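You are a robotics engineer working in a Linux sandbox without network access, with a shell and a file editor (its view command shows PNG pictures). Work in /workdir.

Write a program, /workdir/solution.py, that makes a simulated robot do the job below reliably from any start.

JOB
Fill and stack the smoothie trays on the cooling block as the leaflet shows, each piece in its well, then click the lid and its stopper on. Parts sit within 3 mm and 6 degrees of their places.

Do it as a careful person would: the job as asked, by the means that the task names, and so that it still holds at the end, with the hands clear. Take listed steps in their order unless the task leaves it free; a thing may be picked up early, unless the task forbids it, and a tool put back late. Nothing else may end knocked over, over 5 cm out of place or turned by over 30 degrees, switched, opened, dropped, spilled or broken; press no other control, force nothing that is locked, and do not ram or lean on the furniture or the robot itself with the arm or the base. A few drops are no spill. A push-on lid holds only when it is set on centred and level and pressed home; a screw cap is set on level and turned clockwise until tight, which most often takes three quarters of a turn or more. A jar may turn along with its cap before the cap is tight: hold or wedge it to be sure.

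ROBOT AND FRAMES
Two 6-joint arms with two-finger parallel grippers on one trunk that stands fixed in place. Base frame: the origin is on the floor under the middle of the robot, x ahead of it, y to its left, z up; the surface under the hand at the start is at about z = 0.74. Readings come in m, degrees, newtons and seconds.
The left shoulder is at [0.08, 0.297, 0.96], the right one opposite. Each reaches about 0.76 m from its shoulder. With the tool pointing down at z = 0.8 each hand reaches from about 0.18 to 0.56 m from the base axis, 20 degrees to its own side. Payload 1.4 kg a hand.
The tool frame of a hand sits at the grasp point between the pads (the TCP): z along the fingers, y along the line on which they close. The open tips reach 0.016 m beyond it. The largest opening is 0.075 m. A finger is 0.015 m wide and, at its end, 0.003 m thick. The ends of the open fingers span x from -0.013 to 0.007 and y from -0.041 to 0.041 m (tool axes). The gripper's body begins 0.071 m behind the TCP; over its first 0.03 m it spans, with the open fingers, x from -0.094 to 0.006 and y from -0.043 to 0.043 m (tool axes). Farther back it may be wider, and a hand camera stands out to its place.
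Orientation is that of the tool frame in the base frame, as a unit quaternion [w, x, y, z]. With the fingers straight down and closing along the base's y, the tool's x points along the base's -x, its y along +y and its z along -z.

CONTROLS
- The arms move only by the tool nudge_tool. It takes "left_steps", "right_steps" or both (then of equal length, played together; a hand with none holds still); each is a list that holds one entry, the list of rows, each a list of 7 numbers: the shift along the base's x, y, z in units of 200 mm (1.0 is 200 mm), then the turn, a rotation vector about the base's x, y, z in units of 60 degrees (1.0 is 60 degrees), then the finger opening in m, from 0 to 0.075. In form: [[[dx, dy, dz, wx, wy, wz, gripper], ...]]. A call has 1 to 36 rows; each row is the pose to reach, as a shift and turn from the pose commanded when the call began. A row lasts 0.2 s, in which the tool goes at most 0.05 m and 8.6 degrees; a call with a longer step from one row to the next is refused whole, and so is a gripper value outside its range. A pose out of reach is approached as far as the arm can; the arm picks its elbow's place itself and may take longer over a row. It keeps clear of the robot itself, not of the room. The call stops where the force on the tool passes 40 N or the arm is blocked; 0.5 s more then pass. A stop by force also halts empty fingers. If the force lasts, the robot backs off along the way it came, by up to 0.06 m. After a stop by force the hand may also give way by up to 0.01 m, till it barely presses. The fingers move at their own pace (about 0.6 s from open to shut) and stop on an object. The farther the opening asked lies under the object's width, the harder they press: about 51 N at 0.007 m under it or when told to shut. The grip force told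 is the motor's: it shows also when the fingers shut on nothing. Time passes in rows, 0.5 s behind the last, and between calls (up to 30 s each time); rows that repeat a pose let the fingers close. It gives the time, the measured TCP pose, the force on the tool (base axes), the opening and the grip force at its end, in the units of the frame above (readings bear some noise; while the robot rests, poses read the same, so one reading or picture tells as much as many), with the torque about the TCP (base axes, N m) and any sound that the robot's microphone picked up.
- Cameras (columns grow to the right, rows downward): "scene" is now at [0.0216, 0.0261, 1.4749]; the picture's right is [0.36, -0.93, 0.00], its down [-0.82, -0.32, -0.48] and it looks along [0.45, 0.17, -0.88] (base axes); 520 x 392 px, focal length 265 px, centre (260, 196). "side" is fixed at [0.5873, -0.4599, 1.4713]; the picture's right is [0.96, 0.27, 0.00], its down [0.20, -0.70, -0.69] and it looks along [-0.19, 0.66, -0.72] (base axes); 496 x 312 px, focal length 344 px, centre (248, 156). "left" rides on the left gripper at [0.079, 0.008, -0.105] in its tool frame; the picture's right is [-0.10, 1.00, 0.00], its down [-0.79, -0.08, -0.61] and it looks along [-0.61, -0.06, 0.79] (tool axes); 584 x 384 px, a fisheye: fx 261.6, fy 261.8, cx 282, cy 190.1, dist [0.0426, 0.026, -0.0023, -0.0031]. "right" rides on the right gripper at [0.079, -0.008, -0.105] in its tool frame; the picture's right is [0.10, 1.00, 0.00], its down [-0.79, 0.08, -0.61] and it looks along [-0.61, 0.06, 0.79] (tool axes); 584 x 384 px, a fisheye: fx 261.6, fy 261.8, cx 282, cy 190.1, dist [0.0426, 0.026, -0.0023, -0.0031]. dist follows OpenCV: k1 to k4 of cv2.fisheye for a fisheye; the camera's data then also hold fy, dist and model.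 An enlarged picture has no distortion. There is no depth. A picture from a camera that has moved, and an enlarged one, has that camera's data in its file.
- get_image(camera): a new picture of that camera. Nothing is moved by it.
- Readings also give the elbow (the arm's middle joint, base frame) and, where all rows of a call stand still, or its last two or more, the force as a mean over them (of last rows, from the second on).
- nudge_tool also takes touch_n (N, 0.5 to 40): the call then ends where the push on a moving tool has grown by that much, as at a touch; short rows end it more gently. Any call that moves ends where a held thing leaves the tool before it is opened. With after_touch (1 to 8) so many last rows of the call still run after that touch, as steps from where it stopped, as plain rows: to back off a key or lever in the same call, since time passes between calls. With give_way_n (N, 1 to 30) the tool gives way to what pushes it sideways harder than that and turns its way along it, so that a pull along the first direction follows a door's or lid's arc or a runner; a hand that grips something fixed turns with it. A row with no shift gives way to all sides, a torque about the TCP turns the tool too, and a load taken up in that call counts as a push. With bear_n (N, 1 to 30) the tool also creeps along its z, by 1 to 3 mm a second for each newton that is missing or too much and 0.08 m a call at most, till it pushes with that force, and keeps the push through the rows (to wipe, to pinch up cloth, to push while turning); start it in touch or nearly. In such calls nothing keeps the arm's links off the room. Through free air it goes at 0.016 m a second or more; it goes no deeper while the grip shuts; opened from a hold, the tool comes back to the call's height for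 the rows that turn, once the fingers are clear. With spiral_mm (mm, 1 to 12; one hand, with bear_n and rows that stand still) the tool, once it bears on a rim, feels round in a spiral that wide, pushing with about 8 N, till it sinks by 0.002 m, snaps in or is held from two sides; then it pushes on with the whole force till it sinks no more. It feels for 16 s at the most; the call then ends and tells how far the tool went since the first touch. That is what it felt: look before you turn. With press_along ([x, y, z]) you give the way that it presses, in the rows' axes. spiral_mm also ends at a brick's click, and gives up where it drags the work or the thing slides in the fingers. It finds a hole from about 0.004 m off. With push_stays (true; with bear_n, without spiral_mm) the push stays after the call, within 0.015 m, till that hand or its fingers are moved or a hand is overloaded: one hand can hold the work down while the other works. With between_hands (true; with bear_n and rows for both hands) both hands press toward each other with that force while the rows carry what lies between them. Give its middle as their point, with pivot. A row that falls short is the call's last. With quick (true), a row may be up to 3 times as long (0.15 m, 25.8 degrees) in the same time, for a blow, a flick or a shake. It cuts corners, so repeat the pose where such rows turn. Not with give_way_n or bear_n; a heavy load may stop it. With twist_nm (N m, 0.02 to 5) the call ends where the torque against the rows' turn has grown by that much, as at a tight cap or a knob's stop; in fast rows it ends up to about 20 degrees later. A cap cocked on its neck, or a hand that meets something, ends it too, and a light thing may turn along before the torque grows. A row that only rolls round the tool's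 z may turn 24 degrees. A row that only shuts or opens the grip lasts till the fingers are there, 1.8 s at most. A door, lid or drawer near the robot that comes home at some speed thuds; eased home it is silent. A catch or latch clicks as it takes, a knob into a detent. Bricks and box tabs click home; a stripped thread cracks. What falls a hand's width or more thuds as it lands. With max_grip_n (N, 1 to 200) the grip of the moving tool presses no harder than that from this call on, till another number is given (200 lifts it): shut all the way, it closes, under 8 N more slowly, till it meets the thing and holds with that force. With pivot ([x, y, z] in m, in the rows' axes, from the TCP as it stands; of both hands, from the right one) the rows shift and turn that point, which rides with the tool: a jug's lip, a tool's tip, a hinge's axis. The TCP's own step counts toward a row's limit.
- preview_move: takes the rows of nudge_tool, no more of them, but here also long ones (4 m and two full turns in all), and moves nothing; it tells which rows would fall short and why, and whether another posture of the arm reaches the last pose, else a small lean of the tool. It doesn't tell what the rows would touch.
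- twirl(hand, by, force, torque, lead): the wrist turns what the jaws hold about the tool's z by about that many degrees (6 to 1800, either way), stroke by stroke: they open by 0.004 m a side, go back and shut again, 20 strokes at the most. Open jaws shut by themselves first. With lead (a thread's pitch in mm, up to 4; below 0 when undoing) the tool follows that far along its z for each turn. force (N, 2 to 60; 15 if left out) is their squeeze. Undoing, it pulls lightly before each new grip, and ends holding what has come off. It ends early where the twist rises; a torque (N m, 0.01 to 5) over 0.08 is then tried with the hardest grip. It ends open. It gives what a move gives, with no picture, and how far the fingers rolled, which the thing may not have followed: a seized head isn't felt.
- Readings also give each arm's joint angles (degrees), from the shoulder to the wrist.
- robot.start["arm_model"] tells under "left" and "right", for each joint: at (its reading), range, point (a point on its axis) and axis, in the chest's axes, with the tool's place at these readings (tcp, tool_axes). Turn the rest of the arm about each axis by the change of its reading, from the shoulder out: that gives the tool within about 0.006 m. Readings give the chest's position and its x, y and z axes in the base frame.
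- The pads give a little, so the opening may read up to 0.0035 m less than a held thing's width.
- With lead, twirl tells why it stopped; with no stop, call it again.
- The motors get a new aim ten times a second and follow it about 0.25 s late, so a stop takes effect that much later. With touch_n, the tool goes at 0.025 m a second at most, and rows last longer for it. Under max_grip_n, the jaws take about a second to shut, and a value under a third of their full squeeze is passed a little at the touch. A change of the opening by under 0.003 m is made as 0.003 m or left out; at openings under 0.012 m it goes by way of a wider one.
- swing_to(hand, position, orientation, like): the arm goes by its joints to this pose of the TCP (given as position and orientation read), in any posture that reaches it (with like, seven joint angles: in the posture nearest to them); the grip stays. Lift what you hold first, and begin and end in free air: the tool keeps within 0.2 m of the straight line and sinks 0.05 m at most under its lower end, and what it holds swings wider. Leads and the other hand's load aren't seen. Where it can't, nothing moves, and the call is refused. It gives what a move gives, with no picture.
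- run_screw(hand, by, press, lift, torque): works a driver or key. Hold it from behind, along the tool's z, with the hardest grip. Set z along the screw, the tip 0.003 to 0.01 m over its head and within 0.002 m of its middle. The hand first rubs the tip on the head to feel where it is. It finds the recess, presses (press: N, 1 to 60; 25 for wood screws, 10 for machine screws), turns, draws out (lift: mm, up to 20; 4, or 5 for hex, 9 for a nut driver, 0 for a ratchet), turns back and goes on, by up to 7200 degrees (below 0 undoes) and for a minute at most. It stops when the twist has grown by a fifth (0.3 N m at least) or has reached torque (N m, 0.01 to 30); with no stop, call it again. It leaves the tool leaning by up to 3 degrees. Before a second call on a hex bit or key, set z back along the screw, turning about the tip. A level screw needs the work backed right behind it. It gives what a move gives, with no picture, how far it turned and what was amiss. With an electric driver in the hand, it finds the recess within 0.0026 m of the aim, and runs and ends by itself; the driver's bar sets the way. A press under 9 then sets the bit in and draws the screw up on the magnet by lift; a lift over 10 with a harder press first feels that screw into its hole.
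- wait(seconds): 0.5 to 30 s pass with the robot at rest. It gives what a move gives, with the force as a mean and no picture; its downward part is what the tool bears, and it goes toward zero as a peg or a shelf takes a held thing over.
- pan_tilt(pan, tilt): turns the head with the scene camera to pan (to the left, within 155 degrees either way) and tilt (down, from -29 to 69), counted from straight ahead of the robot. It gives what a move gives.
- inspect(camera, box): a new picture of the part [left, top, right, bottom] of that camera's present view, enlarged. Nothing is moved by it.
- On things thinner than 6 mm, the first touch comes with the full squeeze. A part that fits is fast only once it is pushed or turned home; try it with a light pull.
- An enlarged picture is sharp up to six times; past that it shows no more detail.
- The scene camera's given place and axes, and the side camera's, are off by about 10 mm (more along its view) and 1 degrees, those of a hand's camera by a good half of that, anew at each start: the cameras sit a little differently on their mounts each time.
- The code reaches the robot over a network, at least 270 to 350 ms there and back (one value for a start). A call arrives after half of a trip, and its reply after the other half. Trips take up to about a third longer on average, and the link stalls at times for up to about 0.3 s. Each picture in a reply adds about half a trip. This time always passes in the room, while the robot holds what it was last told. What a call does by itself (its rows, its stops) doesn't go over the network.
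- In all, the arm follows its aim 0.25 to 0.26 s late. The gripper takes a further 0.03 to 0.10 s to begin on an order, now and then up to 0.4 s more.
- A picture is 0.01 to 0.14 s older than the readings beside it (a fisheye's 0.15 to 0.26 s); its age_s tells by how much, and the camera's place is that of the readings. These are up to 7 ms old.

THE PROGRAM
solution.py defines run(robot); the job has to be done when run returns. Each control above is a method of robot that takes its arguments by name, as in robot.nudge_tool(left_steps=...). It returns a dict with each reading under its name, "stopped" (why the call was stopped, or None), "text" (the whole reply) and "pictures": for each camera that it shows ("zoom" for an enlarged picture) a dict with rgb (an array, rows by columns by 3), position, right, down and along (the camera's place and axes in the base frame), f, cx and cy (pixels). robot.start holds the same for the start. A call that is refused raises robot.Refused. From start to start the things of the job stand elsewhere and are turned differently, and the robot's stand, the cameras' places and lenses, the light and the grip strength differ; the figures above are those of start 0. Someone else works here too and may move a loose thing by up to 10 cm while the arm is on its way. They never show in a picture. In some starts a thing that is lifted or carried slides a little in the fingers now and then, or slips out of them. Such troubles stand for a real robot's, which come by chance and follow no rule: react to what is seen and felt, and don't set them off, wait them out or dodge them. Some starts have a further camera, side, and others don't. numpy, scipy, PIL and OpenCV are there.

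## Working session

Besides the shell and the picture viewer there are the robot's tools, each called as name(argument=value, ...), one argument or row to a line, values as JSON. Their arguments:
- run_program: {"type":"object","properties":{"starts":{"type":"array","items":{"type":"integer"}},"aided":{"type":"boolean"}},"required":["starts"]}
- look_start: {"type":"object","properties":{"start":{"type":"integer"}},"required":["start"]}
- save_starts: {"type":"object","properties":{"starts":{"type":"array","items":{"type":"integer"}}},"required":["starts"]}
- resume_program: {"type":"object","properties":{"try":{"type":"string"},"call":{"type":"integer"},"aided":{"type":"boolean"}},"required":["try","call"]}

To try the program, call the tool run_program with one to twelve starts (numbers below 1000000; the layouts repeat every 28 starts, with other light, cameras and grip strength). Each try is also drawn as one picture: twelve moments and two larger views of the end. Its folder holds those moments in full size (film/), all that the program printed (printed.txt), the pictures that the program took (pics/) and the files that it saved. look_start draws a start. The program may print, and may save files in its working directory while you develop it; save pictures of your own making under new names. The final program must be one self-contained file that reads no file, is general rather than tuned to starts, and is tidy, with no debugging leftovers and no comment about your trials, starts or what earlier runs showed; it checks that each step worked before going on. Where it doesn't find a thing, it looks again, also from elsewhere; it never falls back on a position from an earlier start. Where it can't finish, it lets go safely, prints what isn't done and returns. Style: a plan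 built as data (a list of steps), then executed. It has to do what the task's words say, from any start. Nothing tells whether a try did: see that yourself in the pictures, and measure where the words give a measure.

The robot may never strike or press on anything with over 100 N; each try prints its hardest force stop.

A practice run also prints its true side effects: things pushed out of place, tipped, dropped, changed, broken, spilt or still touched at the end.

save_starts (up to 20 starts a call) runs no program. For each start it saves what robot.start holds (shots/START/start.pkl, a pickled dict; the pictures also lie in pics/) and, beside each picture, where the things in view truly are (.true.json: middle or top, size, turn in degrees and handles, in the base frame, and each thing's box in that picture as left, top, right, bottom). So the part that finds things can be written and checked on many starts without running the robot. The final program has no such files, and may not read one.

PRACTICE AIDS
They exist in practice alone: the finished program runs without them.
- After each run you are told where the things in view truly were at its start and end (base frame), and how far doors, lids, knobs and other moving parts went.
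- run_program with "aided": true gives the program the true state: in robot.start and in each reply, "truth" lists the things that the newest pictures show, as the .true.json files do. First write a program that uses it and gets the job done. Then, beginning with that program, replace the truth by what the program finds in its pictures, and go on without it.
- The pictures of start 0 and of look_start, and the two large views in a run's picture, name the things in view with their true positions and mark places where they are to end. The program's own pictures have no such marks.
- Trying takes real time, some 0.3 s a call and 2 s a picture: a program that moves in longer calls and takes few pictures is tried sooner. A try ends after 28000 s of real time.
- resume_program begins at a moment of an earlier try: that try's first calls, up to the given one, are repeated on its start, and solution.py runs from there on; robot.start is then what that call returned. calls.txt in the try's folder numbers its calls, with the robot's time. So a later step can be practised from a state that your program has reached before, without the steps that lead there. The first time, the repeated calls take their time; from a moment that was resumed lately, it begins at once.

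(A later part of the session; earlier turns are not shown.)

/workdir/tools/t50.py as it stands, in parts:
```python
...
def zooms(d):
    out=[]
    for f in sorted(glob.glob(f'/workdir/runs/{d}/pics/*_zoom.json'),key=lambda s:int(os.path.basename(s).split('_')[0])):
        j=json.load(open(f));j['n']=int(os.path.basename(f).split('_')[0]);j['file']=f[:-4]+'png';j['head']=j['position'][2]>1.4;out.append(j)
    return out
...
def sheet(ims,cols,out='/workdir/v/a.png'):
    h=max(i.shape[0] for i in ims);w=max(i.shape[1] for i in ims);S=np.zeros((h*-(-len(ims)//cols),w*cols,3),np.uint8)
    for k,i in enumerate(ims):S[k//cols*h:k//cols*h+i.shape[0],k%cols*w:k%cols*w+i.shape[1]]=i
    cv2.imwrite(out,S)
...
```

run_program(
  starts=[18212,19613,21014,22415,23816,25217,26618,28019,29420,30821,32222,33623],
)

```text
start 18212: the program ran to its end; ended at 1686 s after 932 calls; force stops 0; side effects: none; picture: runs/067_start18212/film.png
truly, at the start (base frame, m): cooling block middle [0.331, 0.264, 0.755], turned 177.0 degrees; yellow freezer tray middle [0.464, 0.644, 0.768], turned -92.0 degrees; banana round middle [0.332, -0.037, 0.76], turned 10.0 degrees; banana round middle [0.272, -0.092, 0.76], turned 165.0 degrees; banana round middle [0.332, 0.078, 0.76], turned 11.0 degrees; large date middle [0.384, 0.02, 0.758], turned -8.0 degrees; large date middle [0.39, 0.086, 0.758], turned 129.0 degrees; green freezer tray middle [0.403, 0.443, 0.768], turned -9.0 degrees; banana round middle [0.332, 0.132, 0.76], turned 11.0 degrees; dried apricot middle [0.277, 0.019, 0.758], turned -10.0 degrees; banana round middle [0.221, -0.005, 0.755], turned 133.0 degrees; brazil nut middle [0.569, -0.129, 0.749], turned 56.0 degrees; brazil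 nut middle [0.386, -0.038, 0.758], turned 1.0 degrees; pink freezer tray middle [0.304, 0.648, 0.768], turned -92.0 degrees; dried apricot middle [0.274, 0.076, 0.758], turned -18.0 degrees; banana round middle [0.276, -0.034, 0.76], turned -11.0 degrees
truly, at the end (base frame, m): cooling block middle [0.331, 0.264, 0.755], turned 177.0 degrees; yellow freezer tray middle [0.33, 0.263, 0.783], turned 177.0 degrees; banana round middle [0.381, 0.233, 0.782], turned -113.0 degrees; banana round middle [0.28, 0.291, 0.813], turned 178.0 degrees; banana round middle [0.279, 0.293, 0.782], turned -9.0 degrees; large date middle [0.28, 0.236, 0.78], turned -2.0 degrees; large date middle [0.382, 0.288, 0.78], turned 176.0 degrees; green freezer tray middle [0.33, 0.262, 0.814], turned -3.0 degrees; banana round middle [0.33, 0.263, 0.782], turned 23.0 degrees; dried apricot middle [0.38, 0.231, 0.842], turned 128.0 degrees; banana round middle [0.33, 0.261, 0.844], turned 98.0 degrees; brazil nut middle [0.382, 0.288, 0.811], turned 176.0 degrees; brazil nut middle [0.278, 0.237, 0.811], turned -4.0 degrees; pink freezer tray middle [0.33, 0.262, 0.845], turned 177.0 degrees; dried apricot middle [0.28, 0.291, 0.842], turned 19.0 degrees; banana round middle [0.38, 0.233, 0.813], turned 3.0 degrees
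All steps are done.

start 19613: the program ran to its end; ended at 1994 s after 1026 calls; force stops 0; side effects: none; picture: runs/067_start19613/film.png
truly, at the start (base frame, m): cooling block middle [0.515, 0.194, 0.755], turned -88.0 degrees; yellow freezer tray middle [0.575, 0.57, 0.768], turned -90.0 degrees; banana round middle [0.432, -0.137, 0.76], turned 10.0 degrees; banana round middle [0.429, -0.079, 0.76], turned 13.0 degrees; banana round middle [0.432, -0.022, 0.76], turned 11.0 degrees; large date middle [0.484, -0.08, 0.758], turned -8.0 degrees; large date middle [0.485, -0.023, 0.758], turned 0.0 degrees; green freezer tray middle [0.54, 0.382, 0.768], turned 0.0 degrees; banana round middle [0.482, 0.043, 0.76], turned 69.0 degrees; dried apricot middle [0.377, -0.081, 0.758], turned -10.0 degrees; banana round middle [0.371, -0.21, 0.76], turned 165.0 degrees; brazil nut middle [0.529, -0.182, 0.758], turned -139.0 degrees; brazil nut middle [0.486, -0.138, 0.758], turned 1.0 degrees; pink freezer tray middle [0.415, 0.57, 0.768], turned -90.0 degrees; dried apricot middle [0.558, 0.032, 0.758], turned -2.0 degrees; banana round middle [0.337, -0.151, 0.76], turned 29.0 degrees
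truly, at the end (base frame, m): cooling block middle [0.515, 0.194, 0.755], turned -88.0 degrees; yellow freezer tray middle [0.514, 0.193, 0.783], turned -88.0 degrees; banana round middle [0.538, 0.246, 0.813], turned 78.0 degrees; banana round middle [0.538, 0.247, 0.782], turned 47.0 degrees; banana round middle [0.488, 0.14, 0.782], turned 44.0 degrees; large date middle [0.483, 0.241, 0.842], turned 92.0 degrees; large date middle [0.483, 0.243, 0.78], turned -88.0 degrees; green freezer tray middle [0.513, 0.193, 0.814], turned -88.0 degrees; banana round middle [0.515, 0.194, 0.782], turned 92.0 degrees; dried apricot middle [0.487, 0.14, 0.842], turned 32.0 degrees; banana round middle [0.512, 0.193, 0.844], turned -152.0 degrees; brazil nut middle [0.482, 0.242, 0.811], turned -88.0 degrees; brazil nut middle [0.543, 0.143, 0.811], turned -89.0 degrees; pink freezer tray middle [0.513, 0.192, 0.845], turned -88.0 degrees; dried apricot middle [0.538, 0.245, 0.842], turned 21.0 degrees; banana round middle [0.487, 0.141, 0.813], turned 76.0 degrees
All steps are done.

start 21014: the program ran to its end; ended at 1977 s after 1036 calls; force stops 0; side effects: none; picture: runs/067_start21014/film.png
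truly, at the start (base frame, m): cooling block middle [0.534, 0.189, 0.755], turned 160.0 degrees; yellow freezer tray middle [0.575, 0.57, 0.768], turned -90.0 degrees; banana round middle [0.432, -0.137, 0.76], turned 10.0 degrees; banana round middle [0.429, -0.079, 0.76], turned 13.0 degrees; banana round middle [0.432, -0.022, 0.76], turned 11.0 degrees; large date middle [0.524, -0.154, 0.758], turned 4.0 degrees; large date middle [0.485, -0.023, 0.758], turned 0.0 degrees; green freezer tray middle [0.536, 0.399, 0.768], turned -2.0 degrees; banana round middle [0.432, 0.032, 0.76], turned 11.0 degrees; dried apricot middle [0.377, -0.081, 0.758], turned -10.0 degrees; banana round middle [0.323, -0.152, 0.755], turned 174.0 degrees; brazil nut middle [0.519, -0.208, 0.758], turned -69.0 degrees; brazil nut middle [0.437, -0.203, 0.758], turned 155.0 degrees; pink freezer tray middle [0.415, 0.57, 0.768], turned -90.0 degrees; dried apricot middle [0.374, -0.024, 0.758], turned -18.0 degrees; banana round middle [0.376, -0.134, 0.76], turned -11.0 degrees
truly, at the end (base frame, m): cooling block middle [0.534, 0.189, 0.755], turned 160.0 degrees; yellow freezer tray middle [0.534, 0.19, 0.783], turned 160.0 degrees; banana round middle [0.531, 0.19, 0.844], turned 39.0 degrees; banana round middle [0.572, 0.146, 0.782], turned 32.0 degrees; banana round middle [0.493, 0.233, 0.782], turned -142.0 degrees; large date middle [0.475, 0.18, 0.842], turned -21.0 degrees; large date middle [0.478, 0.181, 0.78], turned -20.0 degrees; green freezer tray middle [0.533, 0.19, 0.814], turned -21.0 degrees; banana round middle [0.534, 0.19, 0.782], turned 43.0 degrees; dried apricot middle [0.494, 0.235, 0.842], turned 76.0 degrees; banana round middle [0.572, 0.147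, 0.813], turned -94.0 degrees; brazil nut middle [0.476, 0.181, 0.811], turned -20.0 degrees; brazil nut middle [0.589, 0.2, 0.811], turned -21.0 degrees; pink freezer tray middle [0.532, 0.19, 0.845], turned 159.0 degrees; dried apricot middle [0.532, 0.19, 0.811], turned 31.0 degrees; banana round middle [0.494, 0.233, 0.813], turned 71.0 degrees
nut in the green tray (long 2): the nut is no longer where it was
All steps are done.

start 22415: the program ran to its end; ended at 2460 s after 1197 calls; force stops 0; side effects: none; picture: runs/067_start22415/film.png
truly, at the start (base frame, m): cooling block middle [0.456, 0.102, 0.755], turned -178.0 degrees; yellow freezer tray middle [0.525, 0.47, 0.768], turned -90.0 degrees; banana round middle [0.328, -0.277, 0.76], turned 12.0 degrees; banana round middle [0.348, -0.224, 0.76], turned -8.0 degrees; banana round middle [0.382, -0.122, 0.76], turned 11.0 degrees; large date middle [0.434, -0.18, 0.758], turned -8.0 degrees; large date middle [0.435, -0.123, 0.758], turned 0.0 degrees; green freezer tray middle [0.49, 0.282, 0.768], turned 0.0 degrees; banana round middle [0.382, -0.068, 0.76], turned 11.0 degrees; dried apricot middle [0.271, -0.202, 0.751], turned -16.0 degrees; banana round middle [0.272, -0.267, 0.755], turned -126.0 degrees; brazil nut middle [0.435, -0.29, 0.758], turned -1.0 degrees; brazil nut middle [0.58, -0.313, 0.758], turned 166.0 degrees; pink freezer tray middle [0.356, 0.532, 0.768], turned -72.0 degrees; dried apricot middle [0.324, -0.149, 0.758], turned 96.0 degrees; banana round middle [0.441, -0.238, 0.76], turned 116.0 degrees
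truly, at the end (base frame, m): cooling block middle [0.456, 0.102, 0.755], turned -178.0 degrees; yellow freezer tray middle [0.456, 0.102, 0.783], turned -178.0 degrees; banana round middle [0.508, 0.076, 0.782], turned 159.0 degrees; banana round middle [0.453, 0.105, 0.844], turned -19.0 degrees; banana round middle [0.402, 0.129, 0.782], turned -8.0 degrees; large date middle [0.403, 0.073, 0.842], turned 2.0 degrees; large date middle [0.405, 0.072, 0.78], turned 2.0 degrees; green freezer tray middle [0.455, 0.103, 0.814], turned 2.0 degrees; banana round middle [0.455, 0.102, 0.782], turned 33.0 degrees; dried apricot middle [0.508, 0.08, 0.842], turned -23.0 degrees; banana round middle [0.506, 0.08, 0.813], turned 13.0 degrees; brazil nut middle [0.505, 0.133, 0.811], turned -178.0 degrees; brazil nut middle [0.404, 0.072, 0.811], turned -176.0 degrees; pink freezer tray middle [0.455, 0.104, 0.845], turned -178.0 degrees; dried apricot middle [0.401, 0.13, 0.842], turned 88.0 degrees; banana round middle [0.402, 0.129, 0.813], turned 139.0 degrees
banana in the yellow tray (round 2): the banana is no longer where it was
banana in the green tray (round 2): the banana is no longer where it was
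lid on the pink tray: the left arm did not get there: stopped in row 7 (left hand): the held thing left the tool; the commanded pose is now the measured one
All steps are done.

start 23816: the program ran to its end; ended at 1515 s after 823 calls; force stops 0; side effects: none; picture: runs/067_start23816/film.png
truly, at the start (base frame, m): cooling block middle [0.347, 0.09, 0.755], turned 18.0 degrees; yellow freezer tray middle [0.523, 0.47, 0.768], turned -14.0 degrees; banana round middle [0.332, -0.237, 0.76], turned 10.0 degrees; banana round middle [0.329, -0.179, 0.76], turned 13.0 degrees; banana round middle [0.332, -0.122, 0.76], turned 11.0 degrees; large date middle [0.384, -0.18, 0.758], turned -8.0 degrees; large date middle [0.385, -0.123, 0.758], turned 0.0 degrees; green freezer tray middle [0.44, 0.282, 0.768], turned 0.0 degrees; banana round middle [0.332, -0.068, 0.76], turned 11.0 degrees; dried apricot middle [0.277, -0.181, 0.758], turned -10.0 degrees; banana round middle [0.276, -0.29, 0.76], turned -16.0 degrees; brazil nut middle [0.385, -0.29, 0.758], turned -1.0 degrees; brazil nut middle [0.386, -0.238, 0.758], turned 1.0 degrees; pink freezer tray middle [0.315, 0.47, 0.768], turned -90.0 degrees; dried apricot middle [0.274, -0.124, 0.758], turned -18.0 degrees; banana round middle [0.276, -0.234, 0.76], turned -11.0 degrees
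truly, at the end (base frame, m): cooling block middle [0.347, 0.09, 0.755], turned 18.0 degrees; yellow freezer tray middle [0.348, 0.091, 0.783], turned 18.0 degrees; banana round middle [0.291, 0.1, 0.813], turned -46.0 degrees; banana round middle [0.29, 0.101, 0.782], turned -43.0 degrees; banana round middle [0.405, 0.08, 0.782], turned 8.0 degrees; large date middle [0.385, 0.134, 0.842], turned 19.0 degrees; large date middle [0.385, 0.133, 0.78], turned 18.0 degrees; green freezer tray middle [0.348, 0.091, 0.814], turned 18.0 degrees; banana round middle [0.347, 0.091, 0.782], turned -66.0 degrees; dried apricot middle [0.404, 0.079, 0.842], turned -6.0 degrees; banana round middle [0.407, 0.08, 0.813], turned 124.0 degrees; brazil nut middle [0.386, 0.133, 0.811], turned 18.0 degrees; brazil nut middle [0.307, 0.048, 0.811], turned 18.0 degrees; pink freezer tray middle [0.347, 0.091, 0.845], turned -163.0 degrees; dried apricot middle [0.292, 0.101, 0.842], turned 58.0 degrees; banana round middle [0.349, 0.091, 0.844], turned -53.0 degrees
All steps are done.

start 25217: the program ran to its end; ended at 1781 s after 942 calls; force stops 0; side effects: none; picture: runs/067_start25217/film.png
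truly, at the start (base frame, m): cooling block middle [0.431, 0.138, 0.755], turned -78.0 degrees; yellow freezer tray middle [0.484, 0.522, 0.768], turned -2.0 degrees; banana round middle [0.332, -0.187, 0.76], turned 10.0 degrees; banana round middle [0.437, -0.254, 0.76], turned 15.0 degrees; banana round middle [0.332, -0.072, 0.76], turned 11.0 degrees; large date middle [0.384, -0.13, 0.758], turned -8.0 degrees; large date middle [0.385, -0.073, 0.758], turned 0.0 degrees; green freezer tray middle [0.421, 0.34, 0.768], turned -3.0 degrees; banana round middle [0.332, -0.018, 0.76], turned 11.0 degrees; dried apricot middle [0.277, -0.131, 0.758], turned -10.0 degrees; banana round middle [0.276, -0.24, 0.76], turned -16.0 degrees; brazil nut middle [0.392, -0.251, 0.758], turned -95.0 degrees; brazil nut middle [0.386, -0.188, 0.758], turned 1.0 degrees; pink freezer tray middle [0.306, 0.534, 0.768], turned -93.0 degrees; dried apricot middle [0.274, -0.074, 0.758], turned -18.0 degrees; banana round middle [0.276, -0.184, 0.76], turned -11.0 degrees
truly, at the end (base frame, m): cooling block middle [0.431, 0.138, 0.755], turned -77.0 degrees; yellow freezer tray middle [0.43, 0.138, 0.783], turned -78.0 degrees; banana round middle [0.445, 0.193, 0.813], turned 74.0 degrees; banana round middle [0.429, 0.137, 0.844], turned 42.0 degrees; banana round middle [0.445, 0.194, 0.782], turned 94.0 degrees; large date middle [0.467, 0.094, 0.842], turned -78.0 degrees; large date middle [0.39, 0.182, 0.78], turned -78.0 degrees; green freezer tray middle [0.43, 0.137, 0.814], turned -78.0 degrees; banana round middle [0.43, 0.138, 0.782], turned 57.0 degrees; dried apricot middle [0.446, 0.191, 0.842], turned 44.0 degrees; banana round middle [0.415, 0.081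, 0.813], turned 96.0 degrees; brazil nut middle [0.468, 0.095, 0.811], turned -78.0 degrees; brazil nut middle [0.39, 0.181, 0.811], turned -78.0 degrees; pink freezer tray middle [0.429, 0.137, 0.845], turned 102.0 degrees; dried apricot middle [0.429, 0.138, 0.811], turned 17.0 degrees; banana round middle [0.415, 0.082, 0.782], turned 36.0 degrees
green tray on the yellow tray: the green tray does not look as it did
nut in the green tray (long 1): the right arm did not get there: stopped in row 9 (right hand): the held thing left the tool; the commanded pose is now the measured one
All steps are done.

start 26618: the program ran to its end; ended at 1987 s after 1046 calls; force stops 0; side effects: none; picture: runs/067_start26618/film.png
truly, at the start (base frame, m): cooling block middle [0.396, 0.142, 0.755], turned -162.0 degrees; yellow freezer tray middle [0.618, 0.515, 0.766], turned 77.0 degrees; banana round middle [0.447, -0.215, 0.76], turned 49.0 degrees; banana round middle [0.379, -0.129, 0.76], turned 13.0 degrees; banana round middle [0.382, -0.072, 0.76], turned 11.0 degrees; large date middle [0.44, -0.14, 0.758], turned 67.0 degrees; large date middle [0.435, -0.073, 0.758], turned 0.0 degrees; green freezer tray middle [0.49, 0.332, 0.768], turned 0.0 degrees; banana round middle [0.382, -0.018, 0.76], turned 11.0 degrees; dried apricot middle [0.327, -0.131, 0.758], turned -10.0 degrees; banana round middle [0.326, -0.24, 0.76], turned -16.0 degrees; brazil nut middle [0.606, -0.271, 0.758], turned 15.0 degrees; brazil nut middle [0.508, -0.24, 0.758], turned -102.0 degrees; pink freezer tray middle [0.365, 0.52, 0.768], turned -90.0 degrees; dried apricot middle [0.275, -0.06, 0.753], turned 73.0 degrees; banana round middle [0.275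, -0.177, 0.755], turned -6.0 degrees
truly, at the end (base frame, m): cooling block middle [0.396, 0.142, 0.755], turned -162.0 degrees; yellow freezer tray middle [0.395, 0.143, 0.783], turned 18.0 degrees; banana round middle [0.394, 0.144, 0.844], turned 85.0 degrees; banana round middle [0.453, 0.132, 0.782], turned 35.0 degrees; banana round middle [0.338, 0.153, 0.782], turned 111.0 degrees; large date middle [0.355, 0.1, 0.842], turned 18.0 degrees; large date middle [0.356, 0.1, 0.78], turned 18.0 degrees; green freezer tray middle [0.394, 0.143, 0.814], turned 18.0 degrees; banana round middle [0.396, 0.142, 0.782], turned -24.0 degrees; dried apricot middle [0.337, 0.153, 0.842], turned 107.0 degrees; banana round middle [0.453, 0.134, 0.813], turned -10.0 degrees; brazil nut middle [0.355, 0.102, 0.811], turned 19.0 degrees; brazil nut middle [0.433, 0.187, 0.811], turned 17.0 degrees; pink freezer tray middle [0.394, 0.143, 0.845], turned -162.0 degrees; dried apricot middle [0.453, 0.134, 0.842], turned -169.0 degrees; banana round middle [0.336, 0.153, 0.813], turned 68.0 degrees
nut in the green tray (long 1): the fingers did not get round the nut
All steps are done.

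start 28019: the program ran to its end; ended at 2084 s after 1063 calls; force stops 0; side effects: none; picture: runs/067_start28019/film.png
truly, at the start (base frame, m): cooling block middle [0.43, 0.225, 0.755], turned 178.0 degrees; yellow freezer tray middle [0.652, 0.622, 0.768], turned -35.0 degrees; banana round middle [0.432, -0.086, 0.76], turned 10.0 degrees; banana round middle [0.379, -0.059, 0.76], turned -160.0 degrees; banana round middle [0.432, 0.029, 0.76], turned 11.0 degrees; large date middle [0.484, -0.03, 0.758], turned -8.0 degrees; large date middle [0.485, 0.027, 0.758], turned 0.0 degrees; green freezer tray middle [0.47, 0.41, 0.768], turned 25.0 degrees; banana round middle [0.432, 0.106, 0.76], turned 1.0 degrees; dried apricot middle [0.56, -0.116, 0.758], turned -136.0 degrees; banana round middle [0.376, -0.14, 0.76], turned -16.0 degrees; brazil nut middle [0.485, -0.139, 0.758], turned -1.0 degrees; brazil nut middle [0.5, -0.105, 0.758], turned -1.0 degrees; pink freezer tray middle [0.46, 0.647, 0.768], turned -89.0 degrees; dried apricot middle [0.374, 0.026, 0.758], turned -18.0 degrees; banana round middle [0.321, -0.041, 0.755], turned -124.0 degrees
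truly, at the end (base frame, m): cooling block middle [0.43, 0.225, 0.755], turned 178.0 degrees; yellow freezer tray middle [0.429, 0.225, 0.783], turned -2.0 degrees; banana round middle [0.477, 0.195, 0.813], turned 10.0 degrees; banana round middle [0.377, 0.253, 0.813], turned 113.0 degrees; banana round middle [0.48, 0.197, 0.782], turned -133.0 degrees; large date middle [0.375, 0.195, 0.842], turned -2.0 degrees; large date middle [0.48, 0.252, 0.78], turned -1.0 degrees; green freezer tray middle [0.428, 0.224, 0.814], turned -2.0 degrees; banana round middle [0.429, 0.225, 0.782], turned -3.0 degrees; dried apricot middle [0.476, 0.193, 0.842], turned -24.0 degrees; banana round middle [0.425, 0.224, 0.844], turned 39.0 degrees; brazil nut middle [0.377, 0.197, 0.811], turned -1.0 degrees; brazil nut middle [0.477, 0.252, 0.811], turned -2.0 degrees; pink freezer tray middle [0.428, 0.223, 0.845], turned 178.0 degrees; dried apricot middle [0.375, 0.254, 0.842], turned -63.0 degrees; banana round middle [0.377, 0.254, 0.782], turned -127.0 degrees
green tray on the yellow tray: the left arm did not get there: stopped in row 9 (left hand): the held thing left the tool; the commanded pose is now the measured one
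green tray on the yellow tray: the green tray does not look as it did
green tray on the yellow tray: the left arm did not get there: stopped in row 7 (left hand): the held thing left the tool; the commanded pose is now the measured one
date in the pink tray (long 1): the fingers did not get round the date
All steps are done.

start 29420: the program ran to its end; ended at 1915 s after 953 calls; force stops 0; side effects: none; picture: runs/067_start29420/film.png
truly, at the start (base frame, m): cooling block middle [0.405, 0.185, 0.755], turned -88.0 degrees; yellow freezer tray middle [0.574, 0.572, 0.766], turned -105.0 degrees; banana round middle [0.332, -0.136, 0.76], turned 10.0 degrees; banana round middle [0.329, -0.078, 0.76], turned 13.0 degrees; banana round middle [0.332, -0.021, 0.76], turned 11.0 degrees; large date middle [0.384, -0.08, 0.758], turned -8.0 degrees; large date middle [0.385, -0.023, 0.758], turned 0.0 degrees; green freezer tray middle [0.44, 0.382, 0.768], turned 0.0 degrees; banana round middle [0.332, 0.032, 0.76], turned 11.0 degrees; dried apricot middle [0.277, -0.081, 0.758], turned -10.0 degrees; banana round middle [0.259, -0.146, 0.76], turned -145.0 degrees; brazil nut middle [0.385, -0.19, 0.758], turned -1.0 degrees; brazil nut middle [0.386, -0.138, 0.758], turned 1.0 degrees; pink freezer tray middle [0.297, 0.626, 0.768], turned -1.0 degrees; dried apricot middle [0.221, -0.024, 0.751], turned 62.0 degrees; banana round middle [0.224, -0.079, 0.755], turned 13.0 degrees
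truly, at the end (base frame, m): cooling block middle [0.405, 0.185, 0.755], turned -88.0 degrees; yellow freezer tray middle [0.404, 0.186, 0.783], turned 92.0 degrees; banana round middle [0.428, 0.238, 0.813], turned 50.0 degrees; banana round middle [0.378, 0.133, 0.782], turned 162.0 degrees; banana round middle [0.429, 0.239, 0.782], turned 38.0 degrees; large date middle [0.433, 0.138, 0.842], turned -89.0 degrees; large date middle [0.374, 0.234, 0.78], turned -88.0 degrees; green freezer tray middle [0.403, 0.186, 0.814], turned -88.0 degrees; banana round middle [0.403, 0.186, 0.782], turned 80.0 degrees; dried apricot middle [0.403, 0.186, 0.811], turned 27.0 degrees; banana round middle [0.378, 0.134, 0.813], turned -95.0 degrees; brazil nut middle [0.372, 0.235, 0.811], turned 92.0 degrees; brazil nut middle [0.434, 0.136, 0.811], turned -88.0 degrees; pink freezer tray middle [0.402, 0.186, 0.845], turned -88.0 degrees; dried apricot middle [0.428, 0.238, 0.842], turned -42.0 degrees; banana round middle [0.401, 0.186, 0.844], turned 79.0 degrees
yellow tray on the block: the yellow tray does not look as it did
All steps are done.

start 30821: the program ran to its end; ended at 2262 s after 1184 calls; force stops 0; side effects: none; picture: runs/067_start30821/film.png
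truly, at the start (base frame, m): cooling block middle [0.459, 0.183, 0.755], turned -88.0 degrees; yellow freezer tray middle [0.548, 0.569, 0.768], turned 66.0 degrees; banana round middle [0.348, -0.201, 0.76], turned 130.0 degrees; banana round middle [0.379, -0.078, 0.76], turned 13.0 degrees; banana round middle [0.431, -0.019, 0.76], turned 105.0 degrees; large date middle [0.447, -0.078, 0.758], turned -59.0 degrees; large date middle [0.263, -0.098, 0.749], turned 96.0 degrees; green freezer tray middle [0.488, 0.38, 0.768], turned 1.0 degrees; banana round middle [0.363, -0.005, 0.76], turned 68.0 degrees; dried apricot middle [0.327, -0.08, 0.758], turned -10.0 degrees; banana round middle [0.26, -0.198, 0.755], turned -101.0 degrees; brazil nut middle [0.435, -0.19, 0.758], turned -1.0 degrees; brazil nut middle [0.436, -0.138, 0.758], turned 1.0 degrees; pink freezer tray middle [0.361, 0.567, 0.768], turned -89.0 degrees; dried apricot middle [0.297, 0.015, 0.758], turned 154.0 degrees; banana round middle [0.326, -0.134, 0.76], turned -11.0 degrees
truly, at the end (base frame, m): cooling block middle [0.459, 0.183, 0.755], turned -88.0 degrees; yellow freezer tray middle [0.458, 0.184, 0.783], turned 92.0 degrees; banana round middle [0.431, 0.132, 0.813], turned -176.0 degrees; banana round middle [0.484, 0.237, 0.782], turned 70.0 degrees; banana round middle [0.458, 0.184, 0.782], turned 124.0 degrees; large date middle [0.488, 0.135, 0.78], turned -88.0 degrees; large date middle [0.487, 0.138, 0.842], turned 92.0 degrees; green freezer tray middle [0.457, 0.185, 0.814], turned -88.0 degrees; banana round middle [0.433, 0.131, 0.782], turned 55.0 degrees; dried apricot middle [0.481, 0.238, 0.842], turned 40.0 degrees; banana round middle [0.456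, 0.185, 0.844], turned -161.0 degrees; brazil nut middle [0.488, 0.136, 0.811], turned -88.0 degrees; brazil nut middle [0.427, 0.233, 0.811], turned 92.0 degrees; pink freezer tray middle [0.457, 0.185, 0.845], turned 92.0 degrees; dried apricot middle [0.43, 0.132, 0.842], turned -62.0 degrees; banana round middle [0.482, 0.237, 0.813], turned 70.0 degrees
All steps are done.

start 32222: the program ran to its end; ended at 2018 s after 1021 calls; force stops 0; side effects: none; picture: runs/067_start32222/film.png
truly, at the start (base frame, m): cooling block middle [0.382, 0.123, 0.755], turned -167.0 degrees; yellow freezer tray middle [0.472, 0.518, 0.768], turned -90.0 degrees; banana round middle [0.332, -0.187, 0.76], turned 10.0 degrees; banana round middle [0.329, -0.129, 0.76], turned 13.0 degrees; banana round middle [0.332, -0.072, 0.76], turned 11.0 degrees; large date middle [0.384, -0.13, 0.758], turned -8.0 degrees; large date middle [0.385, -0.073, 0.758], turned 0.0 degrees; green freezer tray middle [0.406, 0.332, 0.768], turned -168.0 degrees; banana round middle [0.332, -0.018, 0.76], turned 11.0 degrees; dried apricot middle [0.277, -0.131, 0.758], turned -10.0 degrees; banana round middle [0.276, -0.24, 0.76], turned -16.0 degrees; brazil nut middle [0.45, -0.236, 0.758], turned 128.0 degrees; brazil nut middle [0.359, -0.252, 0.758], turned 73.0 degrees; pink freezer tray middle [0.312, 0.519, 0.768], turned -90.0 degrees; dried apricot middle [0.222, -0.115, 0.751], turned 44.0 degrees; banana round middle [0.276, -0.184, 0.76], turned -11.0 degrees
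truly, at the end (base frame, m): cooling block middle [0.382, 0.123, 0.755], turned -167.0 degrees; yellow freezer tray middle [0.383, 0.123, 0.783], turned -167.0 degrees; banana round middle [0.441, 0.108, 0.813], turned 10.0 degrees; banana round middle [0.439, 0.11, 0.782], turned -36.0 degrees; banana round middle [0.326, 0.138, 0.782], turned -73.0 degrees; large date middle [0.427, 0.164, 0.842], turned 13.0 degrees; large date middle [0.34, 0.084, 0.78], turned 13.0 degrees; green freezer tray middle [0.384, 0.123, 0.814], turned -167.0 degrees; banana round middle [0.383, 0.123, 0.782], turned 45.0 degrees; dried apricot middle [0.328, 0.137, 0.842], turned -69.0 degrees; banana round middle [0.385, 0.124, 0.844], turned -47.0 degrees; brazil nut middle [0.341, 0.084, 0.811], turned -167.0 degrees; brazil nut middle [0.426, 0.161, 0.811], turned -164.0 degrees; pink freezer tray middle [0.384, 0.123, 0.845], turned -167.0 degrees; dried apricot middle [0.441, 0.108, 0.842], turned 32.0 degrees; banana round middle [0.327, 0.138, 0.813], turned -24.0 degrees
All steps are done.

start 33623: the program ran to its end; ended at 2311 s after 1201 calls; force stops 0; side effects: none; picture: runs/067_start33623/film.png
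truly, at the start (base frame, m): cooling block middle [0.461, 0.185, 0.755], turned -95.0 degrees; yellow freezer tray middle [0.525, 0.57, 0.768], turned -90.0 degrees; banana round middle [0.382, -0.136, 0.76], turned 10.0 degrees; banana round middle [0.335, -0.093, 0.76], turned -1.0 degrees; banana round middle [0.33, -0.02, 0.76], turned -115.0 degrees; large date middle [0.434, -0.08, 0.758], turned -8.0 degrees; large date middle [0.275, -0.089, 0.749], turned -93.0 degrees; green freezer tray middle [0.49, 0.382, 0.768], turned 0.0 degrees; banana round middle [0.348, 0.075, 0.755], turned -143.0 degrees; dried apricot middle [0.444, -0.023, 0.758], turned -102.0 degrees; banana round middle [0.274, -0.188, 0.755], turned 101.0 degrees; brazil nut middle [0.435, -0.19, 0.758], turned -1.0 degrees; brazil nut middle [0.436, -0.138, 0.758], turned 1.0 degrees; pink freezer tray middle [0.337, 0.56, 0.768], turned -74.0 degrees; dried apricot middle [0.271, -0.021, 0.751], turned -115.0 degrees; banana round middle [0.275, 0.059, 0.755], turned 150.0 degrees
truly, at the end (base frame, m): cooling block middle [0.461, 0.185, 0.755], turned -95.0 degrees; yellow freezer tray middle [0.461, 0.186, 0.783], turned -95.0 degrees; banana round middle [0.427, 0.137, 0.813], turned 44.0 degrees; banana round middle [0.492, 0.236, 0.813], turned 55.0 degrees; banana round middle [0.493, 0.235, 0.782], turned -71.0 degrees; large date middle [0.485, 0.134, 0.78], turned -95.0 degrees; large date middle [0.434, 0.24, 0.842], turned -94.0 degrees; green freezer tray middle [0.46, 0.187, 0.814], turned -95.0 degrees; banana round middle [0.461, 0.186, 0.782], turned 20.0 degrees; dried apricot middle [0.46, 0.187, 0.811], turned -89.0 degrees; banana round middle [0.459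, 0.188, 0.844], turned -158.0 degrees; brazil nut middle [0.484, 0.135, 0.811], turned 85.0 degrees; brazil nut middle [0.434, 0.24, 0.811], turned 85.0 degrees; pink freezer tray middle [0.459, 0.187, 0.845], turned -95.0 degrees; dried apricot middle [0.491, 0.237, 0.842], turned 71.0 degrees; banana round middle [0.428, 0.137, 0.782], turned -88.0 degrees
banana in the pink tray (middle): the fingers did not close on the banana
apricot in the pink tray (round 2): the apricot did not get down into its well
All steps are done.
```

```bash
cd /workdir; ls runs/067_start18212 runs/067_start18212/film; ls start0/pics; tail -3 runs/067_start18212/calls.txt
```

```text
runs/067_start18212:
calls.txt
film
film.png
pics
printed.txt
solution.py

runs/067_start18212/film:
00_0s.png
01_45s.png
02_102s.png
03_168s.png
04_262s.png
05_405s.png
06_558s.png
07_736s.png
08_909s.png
09_1123s.png
10_1384s.png
11_1686s.png
000_left.json
000_left.png
000_right.json
000_right.png
000_scene.json
000_scene.png
000_side.json
000_side.png
930 1684.8 s inspect
931 1685.2 s inspect
932 1685.7 s inspect
```

```bash
cd /workdir; cat tools/t50.py; cat tools/grade.py
```

```text
from t19 import *
import json,os
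def zooms(d):
    out=[]
    for f in sorted(glob.glob(f'/workdir/runs/{d}/pics/*_zoom.json'),key=lambda s:int(os.path.basename(s).split('_')[0])):
        j=json.load(open(f));j['n']=int(os.path.basename(f).split('_')[0]);j['file']=f[:-4]+'png';j['head']=j['position'][2]>1.4;out.append(j)
    return out
def load(j):return dict(j,rgb=cv2.imread(j['file'])[...,::-1].copy())
def proj(j,p):
    v=np.atleast_2d(p)-j['position'];return np.c_[v@j['right'],v@j['down']]/(v@j['along'])[:,None]*j['f']+[j['cx'],j['cy']]
def sheet(ims,cols,out='/workdir/v/a.png'):
    h=max(i.shape[0] for i in ims);w=max(i.shape[1] for i in ims);S=np.zeros((h*-(-len(ims)//cols),w*cols,3),np.uint8)
    for k,i in enumerate(ims):S[k//cols*h:k//cols*h+i.shape[0],k%cols*w:k%cols*w+i.shape[1]]=i
    cv2.imwrite(out,S)
def tile(j,scale=.5):
    im=cv2.resize(cv2.imread(j['file']),None,fx=scale,fy=scale,interpolation=cv2.INTER_AREA);cv2.putText(im,str(j['n']),(3,14),0,.5,(0,0,0),3);cv2.putText(im,str(j['n']),(3,14),0,.5,(0,255,255),1);return im
def stackviews(d,place):
    Z_=[j for j in zooms(d) if j['head']];out=[]
    for j in Z_:
        u=proj(j,place)[0];sc=j['f']/norm(np.subtract(place,j['position']))
        if 1300<sc<2400 and abs(u[0]-260)<70 and abs(u[1]-210)<110:out.append(j)
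    return out
from lib import *
import re,os
def grade(d,verbose=True):
    C,N=notes(d);M=[(n,k['msg']) for n,k in N if 'msg' in k];seen={};fl={}
    for c in C:
        T=c[2].get('truth') or []
        for t in T:
            if t['size'][0]>.15 or 'stopper' in t['name']:fl[t['name'].split()[0] if 'lid' not in t['name'] else 'lid']=t
        for tr in TRAYS:
            t=[t for t in T if t['name'].startswith(tr.split()[0])]
            if not t:continue
            P=level(t[0]['centre'],t[0]['yaw']*DEG)
            for wl,kind in FILLINGS[tr].items():
                for p in T:
                    l=transform(inv(P),p['centre'])-[*WELLS[wl],-.001 if kind=='banana' else -.003]
                    if kind in p['name'] and norm(l)<.012:seen[tr,wl]=(norm(l)*1e3,abs((p['yaw']-t[0]['yaw']+90)%180-90)*(kind not in ROUND),min(p['tilt'],180-p['tilt']))
    S=np.array(list(seen.values())).reshape(-1,3);last=[c[2] for c in C if 'time_s' in c[2]][-1]
    ch=['cooling','yellow','green','pink','lid','vent'];rel=' '.join(''.join(f'{v:+.0f}' for v in (np.subtract(fl[b]['centre'],fl[a]['centre'])*1e3-[0,0,z])) for a,b,z in zip(ch,ch[1:],(28,31,31,25,16)) if a in fl and b in fl)
    V={}
    for n,k in N:
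        if k.get('who')=='sits':V[tuple((k['seat'][:3,3]/.02).round())]=dif(k['pose'],k['seat'])*[1,1,1,0,0,k['kind'] not in ROUND]
    V=np.array(list(V.values())).reshape(-1,6)
    print(f"{d} calls {len(C)} t {last['time_s']:.0f} snaps {sum('snap' in str(c[2].get('heard')) for c in C)} thuds {[n for n,c in enumerate(C) if 'thud' in str(c[2].get('heard'))]}"+(f" | true {len(S)} off {np.median(S[:,0]):.1f}/{S[:,0].max():.1f} yaw {S[:,1].max():.0f} tilt {S[:,2].max():.0f} | {rel}" if len(S) else '')+(f" | seen {norm(V[:,:3],axis=1).max():.1f}mm {abs(V[:,5]).max():.1f}deg" if len(V) else ''))
    P=[(n,m[6:]) for n,m in M if m.startswith('PRINT')];D={}
    for n,m in P:
        m=re.sub(r'the (left|right) arm did not get there: (stopped in row \d+ )?|; the commanded pose.*|the | tray| in the| yaw.*|\.\d\b','',m)
        if 'harness' in m or 'All steps' in m:continue
        m=m[:80] if 'Traceback' not in m and 'File' not in m else m[-400:]
        D.setdefault(m,[]).append(n)
    if verbose:
        for m,v in D.items():print('   ',v[0],m,f'x{len(v)}..{v[-1]}' if len(v)>1 else '')
if __name__=='__main__':
    for r in sys.argv[1:]:
        for d in sorted(glob.glob(f'runs/{r}*'),key=lambda s:int(s.split('start')[1])):os.system(f'rm -rf {d}/pics');grade(d[5:])
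```

```bash
cd /workdir; for s in 18212 33623; do ls runs/067_start$s/pics | wc -l; ls runs/067_start$s/pics | tail -3; done; tools/r <<'E'
from t50 import *
ims=[]
for s in [18212, 19613, 21014, 22415, 23816, 25217, 26618, 28019, 29420, 30821, 32222, 33623]:
    Z_=[j for j in zooms(f'067_start{s}') if j['head']]
    im=cv2.imread(Z_[-1]['file']) if Z_ else np.zeros((10,10,3),np.uint8)
    im=cv2.resize(im,(416,314));cv2.putText(im,f"{s} {Z_[-1]['n'] if Z_ else ''}",(3,16),0,.55,(0,0,255),2);ims.append(im)
sheet(ims,4)
E
```

```text
812
996_zoom.png
997_zoom.json
997_zoom.png
880
987_zoom.png
998_zoom.json
998_zoom.png
```

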